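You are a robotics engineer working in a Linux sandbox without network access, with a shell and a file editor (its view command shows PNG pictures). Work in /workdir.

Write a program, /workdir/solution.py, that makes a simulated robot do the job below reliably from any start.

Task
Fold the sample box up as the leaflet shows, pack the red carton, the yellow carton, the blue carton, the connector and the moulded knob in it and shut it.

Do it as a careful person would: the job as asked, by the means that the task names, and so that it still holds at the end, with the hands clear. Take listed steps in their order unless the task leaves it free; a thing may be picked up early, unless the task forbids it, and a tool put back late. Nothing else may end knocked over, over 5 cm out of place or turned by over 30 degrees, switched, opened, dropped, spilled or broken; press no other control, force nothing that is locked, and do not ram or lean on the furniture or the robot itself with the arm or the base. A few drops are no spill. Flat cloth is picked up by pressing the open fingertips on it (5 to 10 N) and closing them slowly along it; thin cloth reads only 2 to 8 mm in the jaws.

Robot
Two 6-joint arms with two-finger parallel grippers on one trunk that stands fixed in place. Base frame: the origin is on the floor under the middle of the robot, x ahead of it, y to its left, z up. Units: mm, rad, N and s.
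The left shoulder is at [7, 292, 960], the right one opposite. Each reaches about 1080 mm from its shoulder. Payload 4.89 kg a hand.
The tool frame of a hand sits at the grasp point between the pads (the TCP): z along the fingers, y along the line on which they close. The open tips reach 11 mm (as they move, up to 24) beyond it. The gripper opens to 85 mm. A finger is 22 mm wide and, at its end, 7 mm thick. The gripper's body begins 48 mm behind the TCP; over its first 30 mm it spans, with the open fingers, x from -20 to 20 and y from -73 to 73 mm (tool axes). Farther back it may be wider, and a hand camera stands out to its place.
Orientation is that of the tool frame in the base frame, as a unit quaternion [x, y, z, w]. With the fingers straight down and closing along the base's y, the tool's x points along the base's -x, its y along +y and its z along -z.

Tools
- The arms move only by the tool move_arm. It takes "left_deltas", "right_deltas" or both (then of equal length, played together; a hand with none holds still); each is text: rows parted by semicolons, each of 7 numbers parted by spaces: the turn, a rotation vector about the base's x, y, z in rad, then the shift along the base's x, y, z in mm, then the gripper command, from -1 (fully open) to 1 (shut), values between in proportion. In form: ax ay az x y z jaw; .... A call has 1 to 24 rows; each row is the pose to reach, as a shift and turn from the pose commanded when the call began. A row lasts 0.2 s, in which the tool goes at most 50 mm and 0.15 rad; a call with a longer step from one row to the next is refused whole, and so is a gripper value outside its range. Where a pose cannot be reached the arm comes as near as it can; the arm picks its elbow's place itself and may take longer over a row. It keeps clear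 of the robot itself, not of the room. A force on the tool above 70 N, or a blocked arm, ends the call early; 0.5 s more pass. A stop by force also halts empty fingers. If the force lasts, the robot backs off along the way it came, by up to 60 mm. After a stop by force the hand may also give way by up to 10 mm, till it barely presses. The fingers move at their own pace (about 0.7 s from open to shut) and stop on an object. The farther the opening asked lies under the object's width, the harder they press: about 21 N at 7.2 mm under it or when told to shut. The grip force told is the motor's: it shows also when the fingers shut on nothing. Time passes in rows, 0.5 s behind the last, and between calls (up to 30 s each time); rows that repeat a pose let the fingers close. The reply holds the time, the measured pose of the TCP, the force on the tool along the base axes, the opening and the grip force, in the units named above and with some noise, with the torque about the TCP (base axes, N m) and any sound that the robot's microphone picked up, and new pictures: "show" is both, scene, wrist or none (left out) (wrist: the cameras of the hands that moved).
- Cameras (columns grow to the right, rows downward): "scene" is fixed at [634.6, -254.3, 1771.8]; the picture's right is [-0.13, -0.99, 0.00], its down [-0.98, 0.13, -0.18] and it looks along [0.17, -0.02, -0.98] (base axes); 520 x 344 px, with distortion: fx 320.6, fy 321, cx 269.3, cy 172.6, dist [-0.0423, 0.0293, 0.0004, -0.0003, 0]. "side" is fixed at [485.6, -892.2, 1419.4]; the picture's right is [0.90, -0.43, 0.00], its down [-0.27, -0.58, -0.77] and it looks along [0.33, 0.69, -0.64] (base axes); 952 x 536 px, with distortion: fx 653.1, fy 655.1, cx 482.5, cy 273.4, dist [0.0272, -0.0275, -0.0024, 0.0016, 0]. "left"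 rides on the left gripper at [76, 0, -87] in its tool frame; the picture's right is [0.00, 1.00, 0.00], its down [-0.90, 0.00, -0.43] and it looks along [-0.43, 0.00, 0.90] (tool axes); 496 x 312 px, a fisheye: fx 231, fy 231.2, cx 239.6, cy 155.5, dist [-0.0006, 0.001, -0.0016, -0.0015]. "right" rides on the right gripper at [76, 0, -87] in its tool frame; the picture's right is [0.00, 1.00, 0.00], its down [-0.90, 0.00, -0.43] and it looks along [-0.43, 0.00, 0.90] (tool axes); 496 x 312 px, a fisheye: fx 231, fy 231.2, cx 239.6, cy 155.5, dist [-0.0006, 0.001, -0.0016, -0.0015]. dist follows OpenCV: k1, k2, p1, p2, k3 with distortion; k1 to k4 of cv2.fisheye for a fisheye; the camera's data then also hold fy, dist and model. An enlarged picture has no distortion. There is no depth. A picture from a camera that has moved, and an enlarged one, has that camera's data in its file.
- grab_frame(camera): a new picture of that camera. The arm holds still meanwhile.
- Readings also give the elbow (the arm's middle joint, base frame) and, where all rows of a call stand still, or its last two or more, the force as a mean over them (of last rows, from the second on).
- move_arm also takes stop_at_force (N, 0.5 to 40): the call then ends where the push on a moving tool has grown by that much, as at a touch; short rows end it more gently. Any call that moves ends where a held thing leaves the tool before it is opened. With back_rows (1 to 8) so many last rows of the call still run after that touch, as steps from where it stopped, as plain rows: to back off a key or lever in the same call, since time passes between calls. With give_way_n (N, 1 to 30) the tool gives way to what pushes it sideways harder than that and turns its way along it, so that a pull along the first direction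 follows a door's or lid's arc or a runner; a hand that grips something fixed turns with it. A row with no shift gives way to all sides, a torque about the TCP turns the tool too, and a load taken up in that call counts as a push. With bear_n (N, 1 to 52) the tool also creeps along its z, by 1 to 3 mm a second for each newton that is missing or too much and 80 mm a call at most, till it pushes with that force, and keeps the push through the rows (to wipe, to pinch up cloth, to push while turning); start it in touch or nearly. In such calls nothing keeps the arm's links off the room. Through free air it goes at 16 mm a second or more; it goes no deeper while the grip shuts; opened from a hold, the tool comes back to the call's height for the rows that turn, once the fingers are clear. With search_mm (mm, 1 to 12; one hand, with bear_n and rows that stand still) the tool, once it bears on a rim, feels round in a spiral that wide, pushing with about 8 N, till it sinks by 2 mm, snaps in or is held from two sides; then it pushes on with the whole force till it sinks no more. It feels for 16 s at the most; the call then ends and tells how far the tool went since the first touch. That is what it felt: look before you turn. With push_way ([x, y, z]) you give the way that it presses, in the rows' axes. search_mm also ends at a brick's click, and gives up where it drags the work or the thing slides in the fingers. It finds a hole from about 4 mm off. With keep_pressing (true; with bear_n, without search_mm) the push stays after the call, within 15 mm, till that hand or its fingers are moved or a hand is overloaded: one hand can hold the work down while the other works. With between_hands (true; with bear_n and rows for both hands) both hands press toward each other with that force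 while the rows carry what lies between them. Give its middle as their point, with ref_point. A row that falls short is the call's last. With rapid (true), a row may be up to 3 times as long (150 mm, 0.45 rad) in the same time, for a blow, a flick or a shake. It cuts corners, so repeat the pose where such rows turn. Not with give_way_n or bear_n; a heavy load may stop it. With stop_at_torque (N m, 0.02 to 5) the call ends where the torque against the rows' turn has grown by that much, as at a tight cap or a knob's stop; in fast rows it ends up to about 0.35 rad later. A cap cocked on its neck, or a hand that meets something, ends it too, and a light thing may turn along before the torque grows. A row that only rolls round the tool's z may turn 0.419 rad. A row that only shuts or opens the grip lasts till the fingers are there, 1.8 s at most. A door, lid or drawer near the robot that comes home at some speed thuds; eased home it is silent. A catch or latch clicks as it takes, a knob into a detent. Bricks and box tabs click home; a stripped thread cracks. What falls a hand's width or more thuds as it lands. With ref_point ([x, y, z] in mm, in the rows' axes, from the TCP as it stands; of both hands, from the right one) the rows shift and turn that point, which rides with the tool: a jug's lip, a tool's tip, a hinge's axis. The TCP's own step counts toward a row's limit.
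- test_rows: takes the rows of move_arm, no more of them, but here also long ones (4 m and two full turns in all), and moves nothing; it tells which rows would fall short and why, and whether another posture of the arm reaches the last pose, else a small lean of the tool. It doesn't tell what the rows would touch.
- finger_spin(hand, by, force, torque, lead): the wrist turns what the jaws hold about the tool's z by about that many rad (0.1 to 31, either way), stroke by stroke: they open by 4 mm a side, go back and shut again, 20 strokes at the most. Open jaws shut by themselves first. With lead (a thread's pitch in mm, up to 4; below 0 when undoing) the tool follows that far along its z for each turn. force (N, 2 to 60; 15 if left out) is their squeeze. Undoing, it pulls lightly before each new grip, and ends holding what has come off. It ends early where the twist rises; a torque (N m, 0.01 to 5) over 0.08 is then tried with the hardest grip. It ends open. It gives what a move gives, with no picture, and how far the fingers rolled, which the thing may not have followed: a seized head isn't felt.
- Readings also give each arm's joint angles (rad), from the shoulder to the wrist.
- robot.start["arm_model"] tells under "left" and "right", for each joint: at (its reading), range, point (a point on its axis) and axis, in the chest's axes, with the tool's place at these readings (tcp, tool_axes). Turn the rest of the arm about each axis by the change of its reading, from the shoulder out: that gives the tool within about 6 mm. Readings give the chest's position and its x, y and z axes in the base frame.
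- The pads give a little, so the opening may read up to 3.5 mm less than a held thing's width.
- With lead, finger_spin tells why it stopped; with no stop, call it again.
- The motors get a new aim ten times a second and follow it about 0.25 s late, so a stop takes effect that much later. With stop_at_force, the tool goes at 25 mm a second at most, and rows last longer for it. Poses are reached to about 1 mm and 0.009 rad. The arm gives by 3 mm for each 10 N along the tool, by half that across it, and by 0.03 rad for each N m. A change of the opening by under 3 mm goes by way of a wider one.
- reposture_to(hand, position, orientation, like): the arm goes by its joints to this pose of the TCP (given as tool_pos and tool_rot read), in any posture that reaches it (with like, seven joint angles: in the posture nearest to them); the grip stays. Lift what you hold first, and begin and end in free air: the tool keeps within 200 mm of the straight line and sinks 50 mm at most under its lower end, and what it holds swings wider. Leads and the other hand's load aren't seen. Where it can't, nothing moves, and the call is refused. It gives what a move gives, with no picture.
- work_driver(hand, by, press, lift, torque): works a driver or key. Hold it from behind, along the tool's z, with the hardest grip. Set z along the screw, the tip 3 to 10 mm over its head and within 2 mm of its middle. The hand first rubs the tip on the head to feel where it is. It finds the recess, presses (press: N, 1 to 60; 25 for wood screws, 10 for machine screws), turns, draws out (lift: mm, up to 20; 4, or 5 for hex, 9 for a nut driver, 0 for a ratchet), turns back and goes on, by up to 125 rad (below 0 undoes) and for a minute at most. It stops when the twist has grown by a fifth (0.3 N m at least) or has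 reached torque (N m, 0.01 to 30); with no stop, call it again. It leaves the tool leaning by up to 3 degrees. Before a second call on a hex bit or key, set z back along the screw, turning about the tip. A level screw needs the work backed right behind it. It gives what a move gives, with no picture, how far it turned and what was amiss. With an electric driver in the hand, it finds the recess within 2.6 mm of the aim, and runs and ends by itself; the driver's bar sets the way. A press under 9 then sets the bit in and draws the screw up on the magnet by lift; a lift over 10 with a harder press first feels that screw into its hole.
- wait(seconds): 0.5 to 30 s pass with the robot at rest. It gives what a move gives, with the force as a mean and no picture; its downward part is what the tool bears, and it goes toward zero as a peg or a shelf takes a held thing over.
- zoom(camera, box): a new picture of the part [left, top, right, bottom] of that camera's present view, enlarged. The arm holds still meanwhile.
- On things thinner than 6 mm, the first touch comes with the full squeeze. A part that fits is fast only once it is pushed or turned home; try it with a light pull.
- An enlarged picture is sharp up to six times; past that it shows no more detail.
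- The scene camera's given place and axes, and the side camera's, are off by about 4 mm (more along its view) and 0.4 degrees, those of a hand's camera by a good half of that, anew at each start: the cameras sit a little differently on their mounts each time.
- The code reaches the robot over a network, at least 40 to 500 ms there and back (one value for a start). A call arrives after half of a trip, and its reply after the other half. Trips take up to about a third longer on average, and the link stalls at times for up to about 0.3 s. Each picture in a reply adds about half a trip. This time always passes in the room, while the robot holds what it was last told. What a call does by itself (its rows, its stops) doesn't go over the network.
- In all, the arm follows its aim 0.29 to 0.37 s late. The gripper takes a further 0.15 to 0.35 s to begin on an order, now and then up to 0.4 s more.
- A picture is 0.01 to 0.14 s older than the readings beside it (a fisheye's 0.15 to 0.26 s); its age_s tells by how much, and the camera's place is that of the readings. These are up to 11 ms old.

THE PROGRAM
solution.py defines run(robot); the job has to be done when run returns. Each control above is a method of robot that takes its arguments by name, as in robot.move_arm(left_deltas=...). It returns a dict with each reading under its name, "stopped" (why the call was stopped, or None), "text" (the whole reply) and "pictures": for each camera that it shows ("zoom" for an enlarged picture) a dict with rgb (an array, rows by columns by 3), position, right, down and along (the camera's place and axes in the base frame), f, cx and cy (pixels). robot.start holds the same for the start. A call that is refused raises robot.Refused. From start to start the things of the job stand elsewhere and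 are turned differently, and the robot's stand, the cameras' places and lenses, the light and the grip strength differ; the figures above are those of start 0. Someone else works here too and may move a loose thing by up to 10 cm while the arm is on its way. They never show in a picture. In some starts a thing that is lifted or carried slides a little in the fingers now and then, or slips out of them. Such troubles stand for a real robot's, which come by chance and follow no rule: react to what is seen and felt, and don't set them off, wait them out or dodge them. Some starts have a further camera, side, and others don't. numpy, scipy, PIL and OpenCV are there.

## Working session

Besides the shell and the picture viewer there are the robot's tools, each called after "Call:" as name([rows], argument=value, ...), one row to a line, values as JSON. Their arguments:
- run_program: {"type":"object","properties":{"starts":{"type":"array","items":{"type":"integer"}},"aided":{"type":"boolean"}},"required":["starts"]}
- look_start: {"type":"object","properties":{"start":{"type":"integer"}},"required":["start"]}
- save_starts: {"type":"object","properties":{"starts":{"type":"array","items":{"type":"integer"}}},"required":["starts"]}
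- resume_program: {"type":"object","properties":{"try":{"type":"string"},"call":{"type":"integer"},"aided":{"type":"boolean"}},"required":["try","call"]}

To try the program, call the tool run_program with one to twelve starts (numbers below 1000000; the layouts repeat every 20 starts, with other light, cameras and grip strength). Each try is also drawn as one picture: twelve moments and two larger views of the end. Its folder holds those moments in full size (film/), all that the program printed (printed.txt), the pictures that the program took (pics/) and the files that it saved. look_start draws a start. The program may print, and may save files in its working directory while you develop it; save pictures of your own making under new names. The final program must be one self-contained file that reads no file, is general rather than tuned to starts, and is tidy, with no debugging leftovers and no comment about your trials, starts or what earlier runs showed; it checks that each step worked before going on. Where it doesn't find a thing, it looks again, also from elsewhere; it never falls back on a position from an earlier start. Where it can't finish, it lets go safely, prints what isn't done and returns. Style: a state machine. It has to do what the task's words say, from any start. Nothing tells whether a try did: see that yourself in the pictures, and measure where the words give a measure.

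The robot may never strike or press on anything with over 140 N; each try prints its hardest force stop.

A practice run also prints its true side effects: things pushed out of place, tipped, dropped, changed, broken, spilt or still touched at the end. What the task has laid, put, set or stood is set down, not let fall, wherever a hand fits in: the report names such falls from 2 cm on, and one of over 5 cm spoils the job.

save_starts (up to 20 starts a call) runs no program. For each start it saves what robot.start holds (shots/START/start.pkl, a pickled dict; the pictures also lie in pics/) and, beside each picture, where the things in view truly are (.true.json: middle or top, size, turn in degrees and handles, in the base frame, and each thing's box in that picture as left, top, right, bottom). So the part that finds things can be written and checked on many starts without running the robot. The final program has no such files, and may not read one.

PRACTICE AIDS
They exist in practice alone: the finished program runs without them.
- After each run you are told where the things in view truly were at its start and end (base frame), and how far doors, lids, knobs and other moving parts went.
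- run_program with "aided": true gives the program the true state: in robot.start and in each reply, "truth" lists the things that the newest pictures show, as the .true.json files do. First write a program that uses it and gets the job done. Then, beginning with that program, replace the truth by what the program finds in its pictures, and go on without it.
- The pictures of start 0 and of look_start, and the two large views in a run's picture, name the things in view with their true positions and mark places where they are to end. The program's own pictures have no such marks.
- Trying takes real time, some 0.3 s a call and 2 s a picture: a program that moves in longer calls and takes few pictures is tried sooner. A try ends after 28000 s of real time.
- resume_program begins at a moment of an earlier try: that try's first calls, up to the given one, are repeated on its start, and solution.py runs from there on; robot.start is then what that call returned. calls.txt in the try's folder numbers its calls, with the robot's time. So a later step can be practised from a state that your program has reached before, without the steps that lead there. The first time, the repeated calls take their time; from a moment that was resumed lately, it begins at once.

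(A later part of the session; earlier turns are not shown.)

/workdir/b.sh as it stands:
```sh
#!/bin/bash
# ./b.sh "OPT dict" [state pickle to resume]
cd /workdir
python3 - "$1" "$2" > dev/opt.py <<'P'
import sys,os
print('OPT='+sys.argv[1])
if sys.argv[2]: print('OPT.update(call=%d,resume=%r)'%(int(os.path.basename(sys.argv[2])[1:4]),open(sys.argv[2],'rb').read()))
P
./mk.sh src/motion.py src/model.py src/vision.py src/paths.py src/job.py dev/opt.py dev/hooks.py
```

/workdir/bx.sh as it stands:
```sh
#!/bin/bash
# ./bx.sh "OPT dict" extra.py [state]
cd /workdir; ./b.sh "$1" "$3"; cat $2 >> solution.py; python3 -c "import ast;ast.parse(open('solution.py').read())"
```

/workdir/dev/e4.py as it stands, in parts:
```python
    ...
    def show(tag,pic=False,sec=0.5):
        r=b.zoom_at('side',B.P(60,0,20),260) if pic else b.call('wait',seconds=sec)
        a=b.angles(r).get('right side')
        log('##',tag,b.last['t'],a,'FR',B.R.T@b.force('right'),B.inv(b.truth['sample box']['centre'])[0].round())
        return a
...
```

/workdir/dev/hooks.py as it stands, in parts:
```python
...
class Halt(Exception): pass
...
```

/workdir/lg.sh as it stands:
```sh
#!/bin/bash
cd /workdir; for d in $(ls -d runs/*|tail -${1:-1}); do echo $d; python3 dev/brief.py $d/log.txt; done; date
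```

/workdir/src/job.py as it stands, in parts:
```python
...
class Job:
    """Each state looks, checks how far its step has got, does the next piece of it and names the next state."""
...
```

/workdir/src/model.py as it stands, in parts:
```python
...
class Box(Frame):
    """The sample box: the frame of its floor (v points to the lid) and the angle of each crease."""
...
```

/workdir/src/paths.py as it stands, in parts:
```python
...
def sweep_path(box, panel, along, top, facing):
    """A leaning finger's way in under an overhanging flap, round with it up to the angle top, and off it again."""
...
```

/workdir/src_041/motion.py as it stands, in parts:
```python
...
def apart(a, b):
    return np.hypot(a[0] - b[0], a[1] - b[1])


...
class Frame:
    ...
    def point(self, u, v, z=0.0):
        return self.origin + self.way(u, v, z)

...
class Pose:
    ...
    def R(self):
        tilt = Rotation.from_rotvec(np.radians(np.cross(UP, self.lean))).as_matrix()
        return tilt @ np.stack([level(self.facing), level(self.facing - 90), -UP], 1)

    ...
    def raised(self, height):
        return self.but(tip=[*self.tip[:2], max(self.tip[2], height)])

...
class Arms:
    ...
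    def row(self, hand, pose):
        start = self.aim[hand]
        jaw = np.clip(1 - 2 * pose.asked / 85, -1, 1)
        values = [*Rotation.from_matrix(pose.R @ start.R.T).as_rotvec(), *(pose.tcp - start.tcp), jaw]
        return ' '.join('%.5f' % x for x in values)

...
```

```bash
cd /workdir && cp -r src src_042; ./lg.sh 12 | cut -c1-420
```

```text
runs/042_start102
find@0 {edge q1.00 [560.3 278.7] -45.0}
calibrate@7 q0.79 err [-0.8 0.3] -0.2 {edge q0.50 [558.9 276.7] -45.3}
make_room@13
sides@19 {scene q0.92 err [1.7 2.2] 1.0 z739.7 | see} L.68 <23 left hand out of reach, approached as far as the arm can: row 13 (row 13: the arm would meet the robot's body; short by 15.0 mm an> {SETBACK Setback('a pose is out of reach') [1576, 1150, 1135, 946, 871, 241]} @25 L.73 <27 left hand out of reach, approached as far as the arm can: row 13 (row 13: the arm would meet the robot's body; short by 7.0 mm and> {S
   
runs/042_start103
find@0 {edge q1.00 [ 590.2 -214.3] -90.0}
calibrate@7 q0.76 err [ 0.4 -1.1] 0.2 {edge q0.52 [ 590.8 -214.3] -90.2}
make_room@12
sides@17 {scene q0.93 err [-1.8 -3. ] -1.0 z739.7 |} L.66 @25 L.78 @33 L.73 @41 L.73
ears@42 {scene q0.93 err [-0.4 -0.9] 1.0 z739.7 | s} L.68 @55 L.68 @66 L.69
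front_wall@67 {scene q0.93 err [-0.5 -1.1] 1.0 z739.7 | s} L.66 @75 L.64 <92 heard: click, click> @96 L.68
turn_round@97 {scene q0.90 err [-1. -0.7] -2.0 z739.7 |} L.62 @106 L.70
lid_flaps@108 {scene q0.90 err [-0.5 0.3] -2.0 z739.7 |} L.66 @118 L.70 @126 L.70 @134 L.73
back_wall@135 {scene q0.90 err [ 4.7 -0.3] 2.0 z739.7 | s} L.68 @143 L.73 @152 L.78
pack@153 {scene q0.90 err [-0.2 0.2] -1.0 z739.7 |} L.75 @168 L.77 @181 L.79 @194 L.73 search(v91 right connector q0.45 err [3.8 0.7] 1) fit(v92  connector q0.45 err [3.7 0.6] 1) @207 L.77 {SETBACK Setback('the moulded knob is not in the jaws') [1576, 1372, 1314]} @217 L.70 fit(v108  connector q0.47 err [3.5 0.6] -1) @230 L.73
shut@231 {scene q0.80 err [0. 0.1] -1.0 z739.7 | se} L.74 @239 L.73 @258 L.63 {end call 259 t734} 
    Ls89 Rs89 LF90 RF90 LB89 RB89 fw89 wt80 iw99 bw86 lid89 tk89 Lw89 Rw90
runs/042_start105
find@0 {edge q1.00 [ 590.3 -160.4] -90.1}
calibrate@7 q0.78 err [-0.1 -0.4] -0.5 {edge q0.59 [ 590.4 -159.2] -90.3}
make_room@12
sides@17 {scene q0.92 err [-2.6 -2.7] 0.0 z739.6 | s} L.75 @27 L.69 @35 L.66
ears@36 {scene q0.92 err [-0.5 -0.4] 0.0 z739.6 | s} L.66 @49 L.70 @60 L.67
front_wall@61 {scene q0.92 err [-0.6 -1. ] -1.0 z739.6 |} L.71 @69 L.64 <78 stopped in row 3 (right hand): the held thing left the tool> <87 heard: click, click> @91 L.63
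turn_round@92 {scene q0.90 err [ 0.1 -0.9] -1.0 z739.6 |} L.62 @101 L.70
lid_flaps@103 {scene q0.90 err [0.1 0.6] -2.0 z739.6 | se} L.76 @113 L.75 @121 L.80 @129 L.75
back_wall@130 {scene q0.90 err [ 4.5 -0.1] 2.0 z739.6 | s} L.70 @138 L.79 @147 L.78
pack@148 {scene q0.90 err [ 0.4 -0.7] -2.0 z739.6 |} L.75 @163 L.76 @176 L.75 @189 L.75 @202 L.77 @215 L.78
shut@216 {scene q0.82 err [ 0.2 -0.2] -2.0 z739.6 |} L.75 @224 L.74 <228 stopped in row 18 (right hand): the held thing left the tool> @244 L.57 {end call 245 t710} 
    Ls89 Rs89 LF90 RF90 LB89 RB89 fw89 wt86 iw93 bw86 lid93 tk86 Lw91 Rw90
runs/042_start11
find@0 {edge q1.00 [ 589.9 -196.9] -90.2}
calibrate@6 q0.78 err [-0. 0.1] 0.6 {edge q0.48 [ 591. -197.] -89.9}
make_room@11
sides@16 {scene q0.92 err [-2. -1.9] 1.0 z739.7 | s} L.68 @26 L.69 @34 L.70
ears@35 {scene q0.92 err [-0.5 -0. ] 0.0 z739.7 | s} L.67 @48 L.71 @59 L.66
front_wall@60 {scene q0.93 err [-0.6 -0.7] 0.0 z739.7 | s} L.66 @68 L.68 <77 stopped in row 3 (right hand): the held thing left the tool> <86 heard: click, click> @90 L.65
turn_round@91 {scene q0.88 err [-0.9 -0.3] -2.0 z739.7 |} L.70 @100 L.76
lid_flaps@102 {scene q0.89 err [0.5 0.2] 2.0 z739.7 | see} L.84 @112 L.79 @120 L.80 @128 L.82
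back_wall@129 {scene q0.89 err [ 1.1 -0.8] 1.0 z739.7 | s} L.81 @137 L.82 G(v52 519 MOVED [-1.1 0.3]) {SETBACK Setback('the box seems to have moved') [1576, 1263, 949]} @141 L.81 G(v54 481 MOVED [-1.2 0.2]) @150 L.76
pack@151 {scene q0.86 err [ 1. -0.3] 2.0 z739.7 | s} L.78 @166 L.78 fit(v68  red q0.68 err [0.3 3.1] 2) @179 L.79 @192 L.82 search(v91 right connector q0.41 err [4. 2.6] 0) fit(v92  connector q0.42 err [3.9 2.4] 0) @205 L.78 search(v103 right connector q0.43 err [4.1 2. ] 2) fit(v104  connector q0.43 err [4.1 2. ] 2) search(v105 right moulded q0.34 err [3.2 0.1] 0) fit(v106  moulded q0.34 err [3.8 0.3] 0) @218 L.71
shut@219 {scene q0.78 err [ 0.9 139.1] -178.0 z739.} L.78 @227 L.76 @246 L.67 {end call 247 t684} 
    Ls89 Rs89 LF90 RF90 LB89 RB89 fw89 wt79 iw99 bw86 lid92 tk87 Lw93 Rw90
runs/042_start12
find@0 {edge q1.00 [ 594.5 -245. ] -90.2}
calibrate@6 q0.71 err [-0.1 0.5] -0.0 {edge q0.42 [ 590.8 -245.4] -90.0}
make_room@11
sides@17 {scene q0.91 err [1.5 0.7] 2.0 z739.7 | see} L.66 @27 L.65 @35 L.53
ears@36 {scene q0.91 err [-0.6 0.4] 1.0 z739.7 | s} L.56 @49 L.56 @60 L.58
front_wall@61 {scene q0.92 err [-0.6 0.7] 1.0 z739.7 | s} L.65 @69 L.65 <86 heard: click, click> @90 L.64
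turn_round@91 {scene q0.90 err [-5.5 -0.4] -2.0 z739.7 |} L.56 @100 L.58
lid_flaps@102 {scene q0.90 err [0.3 0.6] 2.0 z739.7 | see} L.63 @112 L.61 @120 L.71 @128 L.64
back_wall@129 {scene q0.90 err [ 0.3 -0.5] 2.0 z739.7 | s} L.69 @137 L.65 G(v52 123 ok [-0.5 0.9]) @146 L.71
pack@147 {scene q0.89 err [ 0.3 -5.9] 2.0 z739.7 | s} L.71 @162 L.68 search(v62 right yellow q0.21 err [-11. -1.5] -90) {HELP thing} fit(v63  yellow q0.32 err [1.7 0.1] 2) @175 L.68 @188 L.75 search(v89 right connector q0.44 err [3.4 0.9] 0) fit(v90  connector q0.44 err [3.5 0.7] 2) @201 L.69 search(v101 right connector q0.44 err [4. 1.] 0) fit(v102  connector q0.44 err [3.9 0.9] 0) @214 L.65
shut@215 {scene q0.79 err [ 0.4 -5.8] 2.0 z739.7 | s} L.66 @223 L.68 @242 L.58 {end call 243 t746} 
    Ls89 Rs89 LF90 RF90 LB89 RB89 fw89 wt80 iw99 bw87 lid91 tk88 Lw91 Rw88
runs/042_start13
find@0 {edge q0.98 [ 591.6 -263.8] -90.4}
calibrate@7 q0.77 err [-0.7 -0.7] 0.1 {edge q0.46 [ 589.5 -263.7] -90.4}
make_room@12
sides@17 {scene q0.92 err [-3.1 -3. ] -1.0 z739.7 |} L.71 @25 L.69 @33 L.72 @41 L.67
ears@42 {scene q0.90 err [ 4.7 -0.7] 2.0 z739.7 | s} L.62 @55 L.66 @66 L.65
front_wall@67 {scene q0.88 err [ 0.3 -0.4] 2.0 z739.7 | s} L.67 @75 L.70 <93 heard: click, click> @96 L.60
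turn_round@97 {scene q0.92 err [ 0.3 -1.1] -1.0 z739.7 |} L.63 @106 L.70
lid_flaps@108 {scene q0.92 err [-0.2 0.7] -2.0 z739.7 |} L.67 @118 L.76 @126 L.71 @134 L.68
back_wall@135 {scene q0.91 err [ 0.1 -0. ] -2.0 z739.7 |} L.68 @143 L.66 @152 L.70
pack@153 {scene q0.91 err [ 0.6 -0.6] -2.0 z739.7 |} L.67 @168 L.69 search(v64 right yellow q0.34 err [ 0.6 -1.1] -1) fit(v65  yellow q0.34 err [ 0.6 -1. ] -1) @181 L.67 @195 L.68 search(v91 right connector q0.48 err [1. 0.1] -7) fit(v92  connector q0.49 err [ 1.1 -0. ] -7) @208 L.70 @221 L.69
shut@222 {scene q0.81 err [-0. -0.6] -2.0 z739.7 |} L.69 @230 L.67 <234 stopped in row 18 (right hand): the held thing left the tool> @250 L.59 {end call 251 t670} 
    Ls89 Rs89 LF90 RF90 LB89 RB89 fw89 wt80 iw99 bw86 lid94 tk86 Lw89 Rw88
runs/042_start16
find@0 {edge q1.00 [ 599.9 -212.5] -89.6}
calibrate@6 q0.78 err [-0.1 -0.5] 0.3 {edge q0.42 [ 589.9 -212.5] -89.9}
make_room@11
sides@17 {scene q0.91 err [ 3.5 -3.2] 2.0 z739.8 | s} L.71 @27 L.82 @35 L.68
ears@36 {scene q0.90 err [ 5.4 -0.1] 1.0 z739.8 | s} L.66 @49 L.70 @60 L.68
front_wall@61 {scene q0.91 err [-0.1 -1.2] 1.0 z739.8 | s} L.75 @69 L.68 <85 heard: click, click> @90 L.69
turn_round@91 {scene q0.86 err [-0.1 -0.3] 2.0 z739.8 | s} L.55 @100 L.69
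lid_flaps@102 {scene q0.89 err [0.7 0.6] 2.0 z739.8 | see} L.66 @112 L.72 @120 L.66 @128 L.72
back_wall@129 {scene q0.87 err [0.8 0.2] 2.0 z739.8 | see} L.74 @137 L.69 @146 L.69
pack@147 {scene q0.88 err [-4.2 -0.1] -2.0 z739.8 |} L.72 @163 L.65 @176 L.69 @189 L.72 search(v89 right connector q0.43 err [3.8 1. ] 0) @202 L.72 @215 L.72
shut@216 {scene q0.79 err [-4. 0.2] -2.0 z739.8 |} L.70 @224 L.69 <228 stopped in row 18 (right hand): the held thing left the tool> @244 L.50 {end call 245 t669} 
    Ls89 Rs89 LF90 RF90 LB89 RB89 fw89 wt85 iw94 bw87 lid94 tk86 Lw91 Rw87
runs/042_start17
find@0 {edge q1.00 [ 590.4 -205.1] -90.0}
calibrate@6 q0.75 err [-0.6 -0.5] 0.1 {edge q0.40 [ 590.6 -205.1] -90.0}
make_room@11
sides@17 {scene q0.92 err [ 2.1 -1.4] 1.0 z739.6 | s} L.80 @27 L.76 @35 L.71
ears@36 {scene q0.92 err [-0.4 -0. ] 1.0 z739.6 | s} L.75 @49 L.76 @60 L.67
front_wall@61 {scene q0.93 err [-0.1 -0.8] 1.0 z739.6 | s} L.73 @69 L.75 <77 stopped in row 6 (right hand): the held thing left the tool> <78 stopped in row 2 (right hand): the held thing left the tool> {SETBACK Setback('the tabs have not clicked home') [1576, 1227]} @98 L.64 {HELP folds {'top': 70.6, 'inner': 106.4}} <107 stopped in row 2 (right hand): the held thing left the tool> <115 heard: click, click> @119 L.6
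turn_round@120 {scene q0.92 err [ 0.3 -0.7] -1.0 z739.6 |} L.70 @129 L.66
lid_flaps@131 {scene q0.89 err [ 0.3 -0.3] 2.0 z739.6 | s} L.70 @141 L.70 @149 L.75 @157 L.73
back_wall@158 {scene q0.90 err [-0. 0.] 2.0 z739.6 | see} L.84 @166 L.79 @175 L.84
pack@176 {scene q0.89 err [-0.1 -0.3] 2.0 z739.6 | s} L.82 @192 L.83 @205 L.79 fit(v74  blue q0.04 err [-25.1 62.3] 17) {HELP thing} @218 L.79 @231 L.77 search(v105 right moulded q0.41 err [-151.4 -75.7] 0) {HELP thing} @244 L.85
shut@245 {scene q0.80 err [ 0.2 -0.5] 2.0 z739.6 | s} L.86 @253 L.80 @272 L.63 {end call 273 t809} 
    Ls90 Rs90 LF90 RF90 LB89 RB89 fw89 wt82 iw97 bw87 lid95 tk85 Lw90 Rw89
runs/042_start18
find@0 {edge q1.00 [ 596.6 -166.1] -90.1}
calibrate@6 q0.77 err [ 0.4 -0.4] 0.5 {edge q0.40 [ 590.7 -165.3] -90.1}
make_room@11
sides@16 {scene q0.91 err [ 1.3 -2.3] -1.0 z739.5 |} L.67 @26 L.77 @34 L.66
ears@35 {scene q0.89 err [ 0.1 -0.8] -1.0 z739.5 |} L.63 @48 L.63 @59 L.65
front_wall@60 {scene q0.89 err [ 0. -0.4] -1.0 z739.5 |} L.71 @68 L.58 <78 stopped in row 2 (right hand): the held thing left the tool> <86 heard: click, click> @90 L.62
turn_round@91 {scene q0.87 err [-4.7 -0.3] -2.0 z739.5 |} L.64 @100 L.64
lid_flaps@102 {scene q0.88 err [-5.2 -0.3] -2.0 z739.5 |} L.70 @112 L.71 @120 L.73 @128 L.68
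back_wall@129 {scene q0.86 err [-5.6 0.2] -2.0 z739.5 |} L.67 @137 L.70 @146 L.73
pack@147 {scene q0.86 err [-0.2 -0.2] -2.0 z739.5 |} L.69 @163 L.67 @176 L.69 @190 L.69 search(v89 right connector q0.45 err [3.8 1.1] 0) fit(v90  connector q0.46 err [3.8 1.1] 0) @204 L.69 search(v101 right connector q0.45 err [3.6 1. ] 0) fit(v102  connector q0.45 err [3.7 0.9] 0) @217 L.72
shut@218 {scene q0.78 err [ 0.2 -0.4] -2.0 z739.5 |} L.74 @226 L.65 @245 L.57 {end call 246 t654} 
    Ls89 Rs89 LF90 RF90 LB89 RB89 fw89 wt80 iw99 bw87 lid94 tk85 Lw92 Rw89
runs/042_start19
find@0 {edge q1.00 [ 594. -216.3] -89.6}
calibrate@6 q0.75 err [0.1 0.2] 0.5 {edge q0.43 [ 590.9 -216.1] -89.7}
make_room@11
sides@16 {scene q0.91 err [ 5.1 -0.5] 2.0 z739.7 | s} L.81 @26 L.67 @34 L.65
ears@35 {scene q0.92 err [5.1 0. ] 1.0 z739.7 | see} L.63 @48 L.66 @59 L.66
front_wall@60 {scene q0.93 err [0.1 0.6] 1.0 z739.7 | see} L.59 @68 L.70 <76 stopped in row 6 (right hand): the held thing left the tool> <77 stopped in row 2 (right hand): the held thing left the tool> <78 stopped in row 2 (right hand): the held thing left the tool> <88 heard: click, click> @92 L.72
turn_round@93 {scene q0.92 err [5.7 0.5] 2.0 z739.7 | see} L.73 @102 L.65
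lid_flaps@104 {scene q0.93 err [ 1. -0.8] 2.0 z739.7 | s} L.69 @114 L.67 @122 L.78 @130 L.76
back_wall@131 {scene q0.94 err [ 0.9 -0.9] 1.0 z739.7 | s} L.77 @139 L.81 @148 L.79
pack@149 {scene q0.90 err [ 0.6 -0.9] 2.0 z739.7 | s} L.79 @164 L.73 @178 L.76 @191 L.80 search(v89 right connector q0.46 err [3.9 0.7] 1) fit(v90  connector q0.47 err [3.9 0.7] 1) @204 L.77 search(v101 right connector q0.47 err [4. 1.] 1) fit(v102  connector q0.48 err [4.2 1. ] 1) @217 L.77
shut@218 {scene q0.81 err [ 0.9 -1.7] 2.0 z739.7 | s} L.78 @226 L.79 @245 L.51 {end call 246 t794} 
    Ls90 Rs90 LF90 RF90 LB89 RB89 fw89 wt80 iw99 bw87 lid93 tk86 Lw91 Rw90
runs/042_start8
find@0 {edge q1.00 [ 590.5 -179.3] -90.0}
calibrate@7 q0.73 err [ 1. -0.] -0.2 {edge q0.48 [ 590.3 -178.7] -90.2}
make_room@12
sides@17 {scene q0.89 err [-2.2 0.3] -1.0 z739.8 |} L.72 @27 L.77 @35 L.71
ears@36 {scene q0.89 err [ 5.4 -0.2] 2.0 z739.8 | s} L.67 @49 L.69 @60 L.77
front_wall@61 {scene q0.88 err [1.3 0.1] -2.0 z739.8 | se} L.72 @69 L.71 <78 stopped in row 3 (right hand): the held thing left the tool> <87 heard: click, click> @91 L.66
turn_round@92 {scene q0.89 err [1.6 0.6] -1.0 z739.8 | se} L.71 @101 L.64
lid_flaps@103 {scene q0.89 err [-5.3 -1.1] -2.0 z739.8 |} L.70 @113 L.76 @121 L.74 @129 L.73
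back_wall@130 {scene q0.88 err [-1.3 -0.5] 2.0 z739.8 | s} L.73 @138 L.73 @147 L.76
pack@148 {scene q0.88 err [-1.3 -1.6] -2.0 z739.8 |} L.78 @164 L.67 @178 L.76 @191 L.75 fit(v82  connector q0.01 err [-50.9 37.8] 60) {HELP thing} @204 L.75 @217 L.69
shut@218 {scene q0.78 err [-5.4 -1.2] -2.0 z739.8 |} L.78 @226 L.73 <230 stopped in row 17 (right hand): the held thing left the tool> @246 L.59 {end call 247 t704} 
    Ls89 Rs89 LF90 RF90 LB89 RB89 fw89 wt82 iw97 bw87 lid93 tk87 Lw87 Rw90
runs/042_start9
find@0 {edge q1.00 [ 631.9 -280.5] -89.5}
calibrate@7 q0.81 err [ 0.2 -0.5] 0.5 {edge q0.44 [ 641.1 -280.1] -90.0}
make_room@12
sides@18 {scene q0.93 err [0.1 1. ] -1.0 z739.7 | se} L.78 @28 L.69 @36 L.68
ears@37 {scene q0.92 err [ 0.5 -0.2] -1.0 z739.7 |} L.70 @50 L.67 @61 L.70
front_wall@62 {scene q0.92 err [0.4 0.1] -1.0 z739.7 | se} L.80 @70 L.77 <78 stopped in row 6 (right hand): the held thing left the tool> <88 heard: click, click> @92 L.65
turn_round@93 {scene q0.92 err [ 0.9 -0.4] 2.0 z739.7 | s} L.64 @102 L.79
lid_flaps@104 {scene q0.93 err [-0.2 -0.4] 2.0 z739.7 | s} L.72 @114 L.77 @122 L.81 @130 L.76
back_wall@131 {scene q0.92 err [-0.3 -0.1] 1.0 z739.7 | s} L.72 @139 L.79 @148 L.76
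pack@149 {scene q0.91 err [-0.1 -5.9] 2.0 z739.7 | s} L.76 @165 L.74 @178 L.75 @192 L.76 @204 L.71 @217 L.74 @230 L.72
shut@231 {scene q0.83 err [-0.6 -0.8] 2.0 z739.7 | s} L.75 @239 L.77 <244 stopped in row 6 (right hand): the held thing left the tool> @259 L.59 {end call 260 t737} 
    Ls89 Rs89 LF90 RF90 LB89 RB89 fw89 wt81 iw98 bw87 lid93 tk87 Lw88 Rw89
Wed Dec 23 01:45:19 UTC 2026
```

```bash
cd /workdir && sed -n '/call 69 .*front_wall/,/call 120/p' runs/042_start17/log.txt | sed 's/q6 [-0-9]*//g; s/stopped in row \([0-9]\)[^|]*/STOP\1/; s/LB.* fw/fw/; s/  */ /g' | cut -c1-200; echo; sed -n '/call 69 .*front_wall/,/call 91/p' runs/042_start16/log.txt | sed 's/q6 [-0-9]*//g; s/stopped in row \([0-9]\)[^|]*/STOP\1/; s/LB.* fw/fw/; s/  */ /g' | cut -c1-200
```

```text
## ---- call 69 t220 front_wall
70 move t 224.3 l p[696.1 -78.9 899.3] F[ 0.9 -1. -0.3] w0.0 r p[ 695. -296.3 899.5] F[1.1 0.5 0.3] w0.0 | Ls77 Rs81 LF77 RF78 LB82 RB81
## 70 look v33 q0.75 err [-0.6 -0.7] -0.0 z739.6 | seen Ls74 Rs79 LF76 RF79 LB80 RB80 | true Ls77 Rs81 LF77 RF78 LB82 RB81 cpu0.2
71 move t 228.8 l p[694.3 -96.4 800.2] F[ 0. -0.2 0.2] w32.2 r p[ 509.4 -217.8 744.9] F[-0.3 0.3 -0.6] w0.0 | Ls77 Rs81 LF77 RF78 LB82 RB81
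## 71 guard v34 gain -1450 ok true shift [0.6 0.7]
72 move t 231.5 l p[ 695.4 -101.4 745.2] F[0.4 0.4 0.3] w2.6 | Ls88 Rs81 LF77 RF78 LB82 RB81
73 move t 233.7 l p[ 696.4 -101.7 742.6] F[-5.6 5.7 27. ] w2.6 | Ls88 Rs81 LF77 RF78 LB82 RB81
74 move t 237.7 r p[ 610.7 -218.1 818.1] F[-0.5 -0.3 -1.2] w0.0 | Ls88 Rs78 LF89 RF87 fw81 wt7 iw6
75 move t 241.4 r p[ 655.9 -217.4 787.3] F[-1.7 -0.3 4.9] w0.0 | Ls87 Rs83 LF96 RF99 fw91 wt60 iw28
76 move t 243.0 r p[ 633.7 -217.7 785.6] F[-0.6 -0.1 2.2] w44.0 | Ls87 Rs85 LF91 RF96 fw89 wt71 iw22
77 move t 245.4 r p[ 636. -217.6 772.9] F[-0.6 1.2 1.8] w34.3 STOP6| Ls88 Rs88 LF91 RF91 fw88 wt87 iw28
78 move t 246.9 r p[ 635. -217.8 770.8] F[-1.2 0.3 2.9] w33.4 STOP2| Ls88 Rs89 LF89 RF89 fw87 wt89 iw31
79 move t 248.1 r p[ 633.8 -217.5 768.5] F[ 0.6 -1.4 5.4] w33.4 | Ls88 Rs89 LF89 RF89 fw87 wt91 iw35
80 move t 249.7 r p[ 629.9 -217. 758.7] F[3.7 0.4 5.1] w21.6 | Ls89 Rs89 LF90 RF90 fw88 wt92 iw61
81 move t 251.1 r p[ 626.7 -217. 757.2] F[11.6 0.6 8.9] w17.6 | Ls88 Rs89 LF89 RF89 fw88 wt86 iw76
82 move t 252.9 r p[ 626. -216.9 757.4] F[8.2 0.9 9.5] w17.0 | Ls88 Rs89 LF89 RF89 fw88 wt86 iw77
83 move t 254.7 r p[ 626.1 -216.7 756.5] F[ 2.7 -0.6 29.6] w17.5 | Ls88 Rs89 LF89 RF89 fw88 wt85 iw78
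84 move t 257.2 l p[ 696.6 -101.1 741.5] F[0.8 3.4 7.9] w26.7 | Ls88 Rs89 LF89 RF89 fw88 wt85 iw79
85 move t 258.8 l p[ 695.1 -101.6 829.1] F[-1.1 -0.3 0. ] w25.0 | Ls88 Rs88 LF89 RF89 fw88 wt85 iw79
86 move t 261.6 l p[ 624.4 -139.6 795.3] F[-0.6 0.3 -0.1] w0.0 | Ls88 Rs88 LF89 RF89 fw88 wt85 iw79
87 move t 264.5 r p[ 625.3 -216.6 754.9] F[ 0.3 -0.9 0.2] w10.6 | Ls88 Rs88 LF90 RF90 fw90 wt71 iw106
88 move t 266.7 l p[ 625.5 -139.6 785.9] F[-10.7 5.7 43.5] w0.0 | Ls88 Rs88 LF91 RF91 fw91 wt70 iw108
89 move t 268.9 l p[ 625.5 -139.6 785.8] F[-10.1 6. 46.4] w0.0 | Ls88 Rs88 LF91 RF91 fw91 wt70 iw108
90 move t 271.0 r p[ 625.7 -216.6 755. ] F[ 2.7 0.7 -2.2] w10.6 | Ls88 Rs88 LF91 RF91 fw91 wt70 iw108
91 move t 273.0 r p[ 625.5 -216.6 755. ] F[ 2.7 -0.4 -2.3] w10.6 | Ls88 Rs88 LF91 RF91 fw91 wt70 iw108
92 move t 275.2 l p[ 625.5 -139.6 785.8] F[-10.2 5.8 52.3] w0.0 | Ls88 Rs88 LF91 RF91 fw91 wt70 iw108
93 move t 277.4 l p[ 625.5 -139.6 785.8] F[-10.9 5.8 52.2] w0.0 | Ls88 Rs88 LF91 RF91 fw91 wt70 iw108
94 move t 279.6 r p[ 625.6 -216.7 755. ] F[ 3.5 -0.3 -2.5] w10.6 | Ls88 Rs88 LF91 RF91 fw91 wt70 iw108
95 move t 282.0 r p[ 623.5 -217.3 743.4] F[0. 0.7 1.2] w40.6 | Ls88 Rs88 LF90 RF91 fw91 wt69 iw108
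96 move t 283.6 r p[ 622.7 -216.3 848.9] F[0.5 0.2 0.4] w41.1 | Ls88 Rs88 LF90 RF90 fw91 wt69 iw108
97 move t 285.0 l p[ 624.4 -140. 813.8] F[-0.5 -0.3 0.4] w0.0 | Ls88 Rs88 LF90 RF90 fw90 wt71 iw106
## SETBACK Setback('the tabs have not clicked home') [1576, 1227]
98 move t 287.0 l p[ 624.6 -140. 849.9] F[-0.5 -0.1 0.2] w0.0 r p[ 622.6 -216.8 849.9] F[-0.8 -0.4 -0.3] w41.1 | Ls88 Rs88 LF90 RF90 fw90 wt71 iw106
## ---- call 98 t287 front_wall
99 move t 291.1 l p[729.5 -79.2 899.4] F[0.3 0.1 0. ] w0.0 r p[ 729.9 -296.9 899.7] F[0.3 0.8 0.1] w0.0 | Ls88 Rs88 LF90 RF90 fw90 wt71 iw106
## 99 look v35 q0.64 err [-0.2 0.3] -0.3 z739.6 | seen Ls74 Rs81 LF76 RF80 fw90 wt71 iw106 cpu0.4
## HELP folds {'top': 70.6, 'inner': 106.4}
100 move t 295.9 l p[699.2 -97.8 799.7] F[-0.6 -0.7 0. ] w32.2 r p[ 595.8 -218.7 826.8] F[-1.1 -0.1 -0.7] w70.4 | Ls88 Rs88 LF90 RF90 fw90 wt71 iw106
## 100 guard v36 gain -2357 ok true shift [ 0.2 -0.3]
101 move t 298.5 l p[ 698.4 -103.4 745.3] F[-0.5 0. 0.6] w2.9 | Ls88 Rs88 LF90 RF90 fw90 wt70 iw106
102 move t 300.7 l p[ 699.6 -104. 742.7] F[-5.4 5.5 27.8] w2.9 | Ls88 Rs88 LF90 RF90 fw90 wt70 iw106
103 move t 304.9 r p[ 644.2 -219.6 782. ] F[-2.3 1.2 0.4] w56.2 | Ls88 Rs83 LF89 RF88 fw83 wt51 iw64
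104 move t 307.1 r p[ 635.3 -219.9 784.7] F[-1.3 -0.2 0.4] w44.8 | Ls88 Rs83 LF88 RF86 fw73 wt47 iw63
105 move t 309.3 r p[ 636.3 -219.3 774.9] F[-4.4 -0.6 12.5] w43.1 | Ls87 Rs83 LF88 RF88 fw79 wt21 iw96
106 move t 311.5 r p[ 635.1 -219.4 762. ] F[8.5 1.5 2. ] w37.0 | Ls87 Rs87 LF89 RF89 fw84 wt17 iw114
107 move t 313.2 r p[ 626.2 -220.3 754.7] F[-6.9 -4.2 0.3] w12.4 STOP2| Ls91 Rs88 LF90 RF90 fw90 wt64 iw111
108 move t 314.4 r p[ 626.2 -220.2 754.2] F[-3.1 -5.1 0.6] w9.9 | Ls91 Rs88 LF90 RF90 fw90 wt67 iw112
109 move t 316.6 r p[ 626.3 -219.3 754.3] F[-2. -4.5 -0.2] w9.4 | Ls91 Rs88 LF90 RF90 fw90 wt68 iw112
110 move t 318.4 r p[ 626.9 -220.1 746.1] F[-3.3 -7. 3.3] w9.4 | Ls88 Rs88 LF90 RF90 fw90 wt68 iw112
111 move t 320.9 l p[ 700.8 -103. 741.4] F[2.2 2.6 7.8] w26.5 | Ls88 Rs88 LF90 RF90 fw90 wt68 iw112
112 move t 322.5 l p[ 697.2 -103.5 829.5] F[-0.5 0.3 0.8] w24.8 | Ls88 Rs88 LF90 RF90 fw90 wt68 iw112
113 move t 325.3 l p[ 629.1 -141.1 796.1] F[ 0.2 0.4 -0.6] w0.0 | Ls88 Rs88 LF90 RF90 fw90 wt68 iw112
114 move t 328.2 r p[ 627.3 -218.7 744.9] F[ 0.2 -1. -0.2] w9.4 | Ls88 Rs88 LF90 RF90 fw90 wt70 iw110
115 move t 330.4 l p[ 630.5 -141.5 784.3] F[-7. 4.7 42.5] w0.0 heard: click, click | Ls89 Rs89 LF90 RF90 fw91 wt87 iw94
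116 move t 332.5 l p[ 630.7 -141.6 784.1] F[-6.2 3.4 47.1] w0.0 | Ls89 Rs89 LF90 RF90 fw91 wt89 iw92
117 move t 335.0 r p[ 627. -218.3 745.3] F[ 0.4 -1.5 -0.7] w39.9 | Ls89 Rs89 LF90 RF90 fw91 wt90 iw90
118 move t 336.6 r p[ 626.9 -218.1 850.6] F[ 0. -0.2 -0.5] w39.9 | Ls89 Rs89 LF90 RF90 fw91 wt90 iw90
119 move t 338.0 l p[ 629. -141.4 814.2] F[ 0.7 -0.9 -0.1] w0.0 | Ls89 Rs89 LF90 RF90 fw89 wt89 iw90
## ---- call 119 t338 front_wall
120 move t 342.8 l p[742.7 -82.2 899.8] F[0.7 0.6 1. ] w0.0 r p[ 741.6 -298.2 899.8] F[0. 0.6 0.6] w0.1 | Ls89 Rs89 LF90 RF90 fw89 wt89 iw90
## 120 look v37 q0.69 err [ 0.3 -0.7] 0.5 z739.6 | seen Ls89 Rs89 LF89 RF89 fw89 wt89 iw90 cpu0.2
## ---- call 120 t343 turn_round

## ---- call 69 t198 front_wall
70 move t 201.1 l p[696. -92.6 899.2] F[-1.1 -0.3 -0.1] w0.2 r p[ 693.9 -309.2 899.5] F[ 0.8 0.7 -0.5] w0.0 | Ls77 Rs82 LF78 RF78 LB80 RB80
## 70 look v33 q0.68 err [ 0.1 -0.1] 0.4 z739.8 | seen Ls76 Rs83 LF77 RF70 LB80 RB80 | true Ls77 Rs82 LF78 RF78 LB80 RB80 cpu0.2
71 move t 205.2 l p[ 690.2 -106.6 800.5] F[-0.4 -0.3 0.4] w31.7 r p[ 506. -230.7 746.4] F[-0.5 -0.7 0.4] w0.0 | Ls77 Rs82 LF78 RF78 LB80 RB80
## 71 guard v34 gain -1297 ok true shift [-0.1 0.1]
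72 move t 207.3 l p[ 690.6 -114.5 745.7] F[ 0.4 -0.7 -0.4] w2.5 | Ls88 Rs82 LF78 RF78 LB80 RB80
73 move t 209.2 l p[ 691. -114.7 745.4] F[-7.1 4.9 29.1] w2.5 | Ls88 Rs82 LF78 RF78 LB80 RB80
74 move t 212.8 r p[ 606.8 -231.2 817.8] F[-1.2 0.3 -0.4] w0.0 | Ls90 Rs78 LF89 RF87 fw81 wt8 iw6
75 move t 216.3 r p[ 652. -231.1 787.9] F[-0.6 0. 5. ] w0.0 | Ls87 Rs84 LF105 RF100 fw91 wt65 iw21
76 move t 217.6 r p[ 631. -230.6 785.5] F[ 0.8 -1. 1.6] w43.8 | Ls87 Rs86 LF89 RF91 fw85 wt81 iw15
77 move t 220.3 r p[ 632.5 -231.1 770.4] F[1.2 1.9 4.4] w34.2 | Ls88 Rs89 LF90 RF90 fw87 wt89 iw32
78 move t 222.5 r p[ 627.9 -231.6 759.4] F[-0.5 1.3 4.3] w23.0 | Ls88 Rs88 LF90 RF90 fw88 wt86 iw67
79 move t 223.6 r p[ 623.8 -231.5 758.4] F[ 5.3 -3.9 6.2] w14.1 | Ls88 Rs88 LF90 RF89 fw89 wt76 iw94
80 move t 226.0 r p[ 622.3 -231.5 758.3] F[ 1.9 -1.5 5.9] w9.1 | Ls88 Rs88 LF90 RF90 fw90 wt71 iw109
81 move t 227.5 r p[ 622.3 -231.5 758.1] F[-5.9 0.3 31.7] w9.1 | Ls88 Rs88 LF90 RF90 fw90 wt72 iw109
82 move t 230.1 l p[ 691.3 -114.9 742. ] F[ 0.3 -0.1 4.5] w25.6 | Ls88 Rs88 LF90 RF90 fw90 wt75 iw106
83 move t 232.3 l p[ 690. -114.3 832.3] F[ 0.2 0.8 -0.2] w24.7 | Ls88 Rs88 LF90 RF90 fw90 wt77 iw104
84 move t 234.8 l p[ 621.6 -153.8 795. ] F[ 0.9 -0.3 -0.1] w0.0 | Ls88 Rs88 LF90 RF90 fw90 wt80 iw101
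85 move t 237.4 r p[ 623.8 -231.5 757.2] F[-0.7 0.3 0.1] w9.7 heard: click, click | Ls88 Rs88 LF90 RF90 fw90 wt79 iw101
86 move t 239.6 l p[ 623. -154.2 784.2] F[-7.8 6.5 42. ] w0.0 | Ls89 Rs89 LF90 RF90 fw91 wt88 iw93
87 move t 241.5 l p[ 623.2 -154.3 784.1] F[-9.4 7.6 45.3] w0.0 | Ls89 Rs89 LF90 RF90 fw91 wt89 iw92
88 move t 243.7 r p[ 621.6 -232.1 744.1] F[ 0.3 -0.9 0.2] w40.0 | Ls89 Rs89 LF90 RF90 fw91 wt90 iw88
89 move t 245.0 r p[ 620.4 -233. 848.5] F[-0.8 0.1 0.8] w40.0 | Ls89 Rs89 LF90 RF90 fw91 wt91 iw88
90 move t 247.0 l p[ 621.2 -154.4 815.9] F[0.3 0.2 1.4] w0.0 | Ls89 Rs89 LF90 RF90 fw89 wt91 iw88
## ---- call 90 t247 front_wall
91 move t 251.7 l p[735.8 -89.8 900.1] F[-0.3 -0.3 0.4] w0.0 r p[ 737.6 -308.4 900.1] F[0.2 0.7 0.4] w0.0 | Ls89 Rs89 LF90 RF90 fw89 wt91 iw88
## 91 look v35 q0.69 err [-0.1 -0.3] 0.5 z739.8 | seen Ls89 Rs89 LF89 RF89 fw89 wt91 iw88 cpu0.2
## ---- call 91 t252 turn_round
```

```bash
cd /workdir && for r in 103 12 17; do echo == $r; tail -15 runs/042_start$r/log.txt | sed 's/q6 [-0-9]*//g; s/stopped in row \([0-9]\)[^|]*/STOP\1/; s/Ls.* bw/bw/; s/  */ /g' | cut -c1-200; done; grep -m2 "out of reach" runs/042_start102/log.txt | cut -c1-500
```

```text
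== 103
248 move t 706.5 r p[ 787.3 -172.9 813.1] F[ 3.3 -0.7 1.5] w43.4 | bw89 lid68 tk92 Lw89 Rw90
249 move t 708.4 r p[ 787.1 -172.4 812.8] F[ 4.2 -0.4 2.8] w35.9 | bw89 lid68 tk104 Lw89 Rw90
250 move t 709.6 r p[ 785.4 -172.5 813.1] F[4.5 0.1 1.8] w29.6 | bw89 lid68 tk118 Lw89 Rw90
251 move t 712.0 r p[ 787.8 -172.3 801.8] F[1.6 1. 0.9] w31.8 | bw90 lid72 tk119 Lw89 Rw90
252 move t 714.1 r p[ 788.5 -173.3 794.7] F[0.3 0.5 3. ] w32.6 | bw90 lid77 tk121 Lw89 Rw90
253 move t 715.6 r p[ 789.3 -173.8 791.7] F[5.4 0.4 2.2] w40.8 | bw87 lid83 tk98 Lw89 Rw90
254 move t 717.2 r p[ 795.5 -173. 788.8] F[-0.5 -1.2 1.9] w51.1 | bw89 lid91 tk89 Lw89 Rw90
255 wait t 721.0 l p[ 682.8 -150.4 771.2] F[-0.3 0.9 -0.2] w70.2 r p[ 795.5 -173. 788.5] F[-0.3 -0.9 2.1] w51.1 | bw89 lid91 tk89 Lw89 Rw90
256 move t 723.2 r p[ 797.2 -335.4 913.9] F[-0.1 0.2 0.5] w51.1 | bw86 lid89 tk89 Lw89 Rw90
257 move t 725.2 l p[647.5 30.7 869.3] F[0.7 0.1 0.3] w70.2 | bw86 lid89 tk89 Lw89 Rw90
258 wait t 729.9 l p[648.2 31. 869.9] F[-0.5 0. 0.5] w70.2 r p[ 797.3 -335.3 913.7] F[-0.1 -1. 0.1] w51.1 | bw86 lid89 tk89 Lw89 Rw90
## ---- call 258 t730 shut
259 move t 733.8 l p[717.7 -61.8 900. ] F[ 0.1 -0.5 0.1] w0.3 r p[ 715.9 -282.5 900.2] F[0.4 0.2 0.5] w0.0 | bw86 lid89 tk89 Lw89 Rw90
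## 259 look v117 q0.63 err [-0.1 0. ] -0.5 z739.7 | seen bw86 lid89 tk89 Lw89 Rw90 cpu0.6
## end call 259 t734
== 12
232 move t 715.9 r p[ 786.7 -172.8 812.3] F[3.8 0.2 2. ] w43.9 | bw89 lid70 tk98 Lw91 Rw88
233 move t 717.8 r p[ 785.8 -172.6 812.2] F[ 4.7 -1.4 2.5] w37.0 | bw86 lid71 tk112 Lw91 Rw88
234 move t 719.8 r p[ 784.4 -173. 811.8] F[ 5. -1.1 1.8] w30.2 | bw84 lid71 tk124 Lw91 Rw88
235 move t 722.2 r p[ 786.3 -172.2 801.3] F[ 1.7 -0.1 2.2] w31.7 | bw87 lid75 tk126 Lw91 Rw88
236 move t 724.3 r p[ 787.4 -172.7 795. ] F[1.8 1. 3. ] w34.0 | bw87 lid80 tk125 Lw91 Rw88
237 move t 725.9 r p[ 788.8 -172.9 791.6] F[5. 0.9 4.1] w40.8 | bw86 lid85 tk110 Lw91 Rw88
238 move t 728.4 r p[ 793.6 -172. 786. ] F[-1.1 -0.1 2.2] w51.7 | bw90 lid92 tk88 Lw91 Rw88
239 wait t 732.4 l p[ 684.6 -154.6 768.5] F[ 0.5 -0.2 0.1] w70.8 r p[ 793.8 -172. 786. ] F[-1.2 -0.6 1.6] w51.7 | bw90 lid92 tk88 Lw91 Rw88
240 move t 735.4 r p[ 797.4 -332.5 911.5] F[-0.7 0.1 0.3] w51.2 | bw87 lid91 tk88 Lw91 Rw88
241 move t 737.6 l p[649.1 27.5 869.6] F[-0.6 -0.1 -0.2] w70.8 | bw87 lid91 tk88 Lw91 Rw88
242 wait t 742.5 l p[649.5 27.6 869.7] F[-0.1 -0.2 1. ] w70.8 r p[ 797.7 -332.3 911.5] F[-0.6 0.4 0.8] w51.2 | bw87 lid91 tk88 Lw91 Rw88
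## ---- call 242 t742 shut
243 move t 746.5 l p[720.8 -62.4 899.1] F[0. 0. 0.9] w0.1 r p[ 717.1 -280.7 900.1] F[ 0.1 -0.1 0.9] w0.0 | bw87 lid91 tk88 Lw91 Rw88
## 243 look v111 q0.58 err [ 1. -0.6] 0.4 z739.7 | seen bw87 lid91 tk88 Lw91 Rw88 cpu0.6
## end call 243 t746
== 17
262 move t 778.5 r p[ 787.3 -171.3 810.1] F[ 1.9 -0.7 1.1] w44.1 | bw90 lid70 tk86 Lw90 Rw89
263 move t 780.5 r p[ 786.9 -171.4 810. ] F[ 2.8 -0.7 1.4] w36.7 | bw89 lid71 tk98 Lw90 Rw89
264 move t 781.9 r p[ 785.4 -171.4 810.8] F[ 3.6 -0.3 2.1] w29.6 | bw87 lid71 tk113 Lw90 Rw89
265 move t 784.7 r p[ 788.7 -170.9 800.2] F[ 3.5 -1.3 0.7] w31.6 | bw87 lid77 tk108 Lw90 Rw89
266 move t 787.1 r p[ 788.9 -170.8 793.5] F[ 2.1 -0.3 1.7] w34.4 | bw89 lid80 tk107 Lw90 Rw89
267 move t 789.3 r p[ 788.7 -170.5 790. ] F[1.9 0. 4.5] w41.8 | bw86 lid86 tk91 Lw90 Rw89
268 move t 791.7 r p[ 795.1 -170.4 785.3] F[-1.8 -1.3 2. ] w51.7 | bw89 lid93 tk87 Lw90 Rw89
269 wait t 795.6 l p[ 679.4 -149.6 770.1] F[0.3 0. 0.2] w69.8 r p[ 795.4 -170.4 785.3] F[-0.2 0.5 0.5] w52.4 | bw89 lid94 tk86 Lw90 Rw89
270 move t 797.9 r p[ 797.5 -330.4 910.7] F[0. 0. 0.] w52.1 | bw87 lid95 tk85 Lw90 Rw89
271 move t 800.1 l p[646.7 28.7 869. ] F[-0.8 0. 0.1] w69.8 | bw87 lid95 tk85 Lw90 Rw89
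272 wait t 805.0 l p[646.7 28.8 868.9] F[-0.3 -0.9 0. ] w69.8 r p[ 797.2 -330.3 910.2] F[ 0.4 -0.3 -0.2] w52.1 | bw87 lid95 tk85 Lw90 Rw89
## ---- call 272 t805 shut
273 move t 809.0 l p[716.6 -61.7 899.6] F[ 0.2 -0.4 -0.3] w0.3 r p[ 718. -279. 898.4] F[-0.4 0.7 0. ] w0.1 | bw87 lid95 tk85 Lw90 Rw89
## 273 look v113 q0.63 err [-0.1 -0.7] 0.1 z739.6 | seen bw87 lid95 tk85 Lw90 Rw89 cpu0.7
## end call 273 t809
23 move t 68.4 l p[425.1 365.8 832.2] F[0.8 0.  0.6] w0.0 q6 -4 r p[598.1 291.  794.9] F[-0.2  0.1 -0.3] w0.0 q6 -8  left hand out of reach, approached as far as the arm can: row 13 (row 13: the arm would meet the robot's body; short by 15.0 mm and 0.0 rad) | 
## SETBACK Setback('a pose is out of reach') [1576, 1150, 1135, 946, 871, 241]
```

```bash
cd /workdir && ls runs/042_start102/film | head -20; grep -n "^2[0-9] \|^3[0-9] " runs/042_start102/log.txt | cut -c1-260 | head -12; python3 -c "
from PIL import Image
import glob
a=Image.open('runs/042_start102/film.png'); print(a.size); a.thumbnail((1700,1700)); a.save('pics/show.png')"
```

```text
00_0s.png
01_9s.png
02_14s.png
03_31s.png
04_43s.png
05_54s.png
06_59s.png
07_65s.png
08_78s.png
09_90s.png
10_99s.png
11_109s.png
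48:20 move t 59.4 l p[412.1 604.6 973.8] F[ 0.5 -0.1  0. ] w0.0 q6 -47 r p[ 379.8 -118.3 1022. ] F[-0.1  0.1  0. ] w0.0 q6 26  | 
50:22 move t 64.6 l p[491.3 371.9 898.4] F[ 0.1 -0.9 -0.6] w0.0 q6 -37 r p[639.8 218.4 898.9] F[ 0.3 -0.3  0.5] w0.0 q6 -76  | 
52:23 move t 68.4 l p[425.1 365.8 832.2] F[0.8 0.  0.6] w0.0 q6 -4 r p[598.1 291.  794.9] F[-0.2  0.1 -0.3] w0.0 q6 -8  left hand out of reach, approached as far as the arm can: row 13 (row 13: the arm would meet the robot's body; short by 15.0 mm and 0.0 rad)
54:24 move t 69.9 r p[610.7 276.8 835.7] F[ 0.3  0.2 -0.4] w0.0 q6 -10  | 
55:25 move t 70.9 l p[425.2 365.8 851.2] F[-0.2  0.8  0.3] w0.0 q6 -4 r p[610.6 276.5 848.4] F[0.1 0.8 0.7] w0.0 q6 -10  | 
57:26 move t 74.7 l p[487.4 370.3 898.9] F[ 0.1  0.6 -0.6] w0.0 q6 -37 r p[639.3 216.  900. ] F[ 0.2  0.7 -0.2] w0.0 q6 -76  | 
59:27 move t 78.5 l p[428.4 366.2 823.8] F[-0.6  0.1  0.4] w0.0 q6 -4 r p[595.4 292.5 794.3] F[ 0.5  0.5 -0.2] w0.0 q6 -8  left hand out of reach, approached as far as the arm can: row 13 (row 13: the arm would meet the robot's body; short by 7.0 mm and 0.0 ra
61:28 move t 80.0 r p[609.6 278.3 834.1] F[ 0.   0.9 -0.8] w0.0 q6 -10  | 
62:29 move t 81.0 l p[428.5 365.1 850. ] F[-0.3 -0.4  0.4] w0.0 q6 -3 r p[609.4 278.2 848.8] F[0.1 0.8 0. ] w0.0 q6 -10  | 
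64:30 move t 84.8 l p[487.9 369.6 900.1] F[-0.9  0.3 -0.4] w0.0 q6 -36 r p[639.8 215.5 899.7] F[-0.3  1.  -0.4] w0.0 q6 -76  | 
66:31 move t 88.5 l p[429.  366.5 823.7] F[-0.6 -0.1 -0.9] w0.0 q6 -4 r p[596.7 292.7 792. ] F[0.1 0.  0.7] w0.0 q6 -8  left hand out of reach, approached as far as the arm can: row 13 (row 13: the arm would meet the robot's body; short by 4.0 mm and 0.0 rad) 
68:32 move t 90.1 r p[608.5 276.8 835.5] F[ 0.  -0.1  0. ] w0.0 q6 -9  | 
(1280, 1000)
```

View /workdir/pics/show.png

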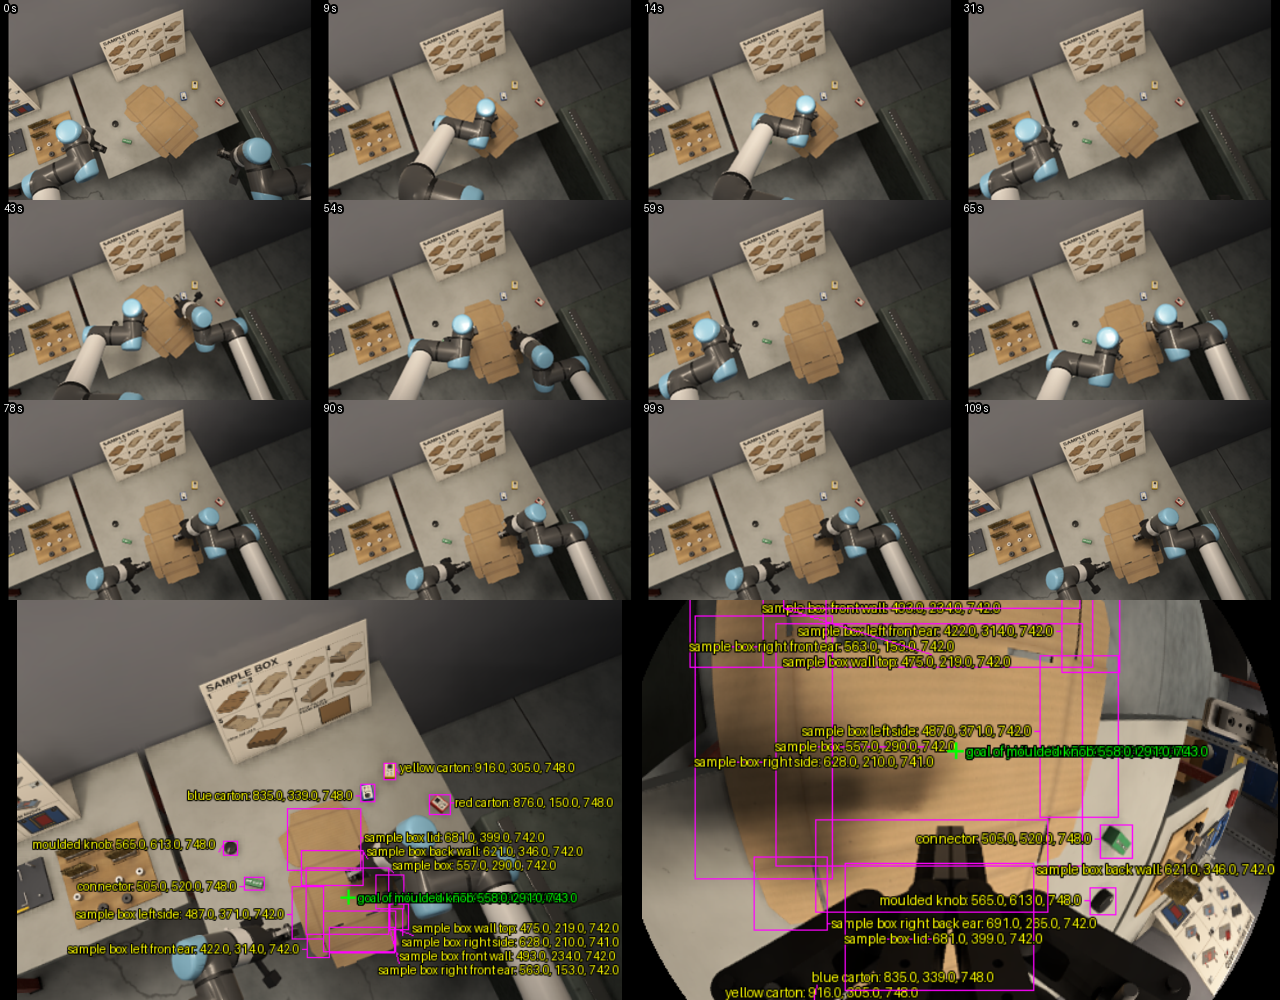

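```bash
cd /workdir && cat > dev/x1.py <<'E'

def _x(s):
    a=s.arms
    for panel,d,turned,al,top in((('side',-1),10,0,-47,147),(('wing',1),165,180,193,170)):
      for along in (0,15,30,45,60):
        B=Box(s.edge.point(along,d),s.edge.yaw+turned)
        h,arc,off=sweep_path(B,panel,al,top,s.outward)
        ps=[h.raised(850),h]+arc[:12]
        r=a.robot.test_rows(left_deltas='; '.join(a.row('left',p) for p in ps))
        w=arc[0].tcp-242*arc[0].R[:,2]
        print(panel,along,B.origin[:2],'wrist',w,'r%.0f'%apart(w,a.base['left']),r['text'][:170].replace('\n',' '))
    raise Halt()
Job.sides=_x; JOB[0]=type('J',(),dict(arms=type('A',(),dict(reading={'t':0}))))
E
./bx.sh "dict(help=1)" dev/x1.py runs/042_start102/s019_sides.pkl
```

```text
(no output)
```

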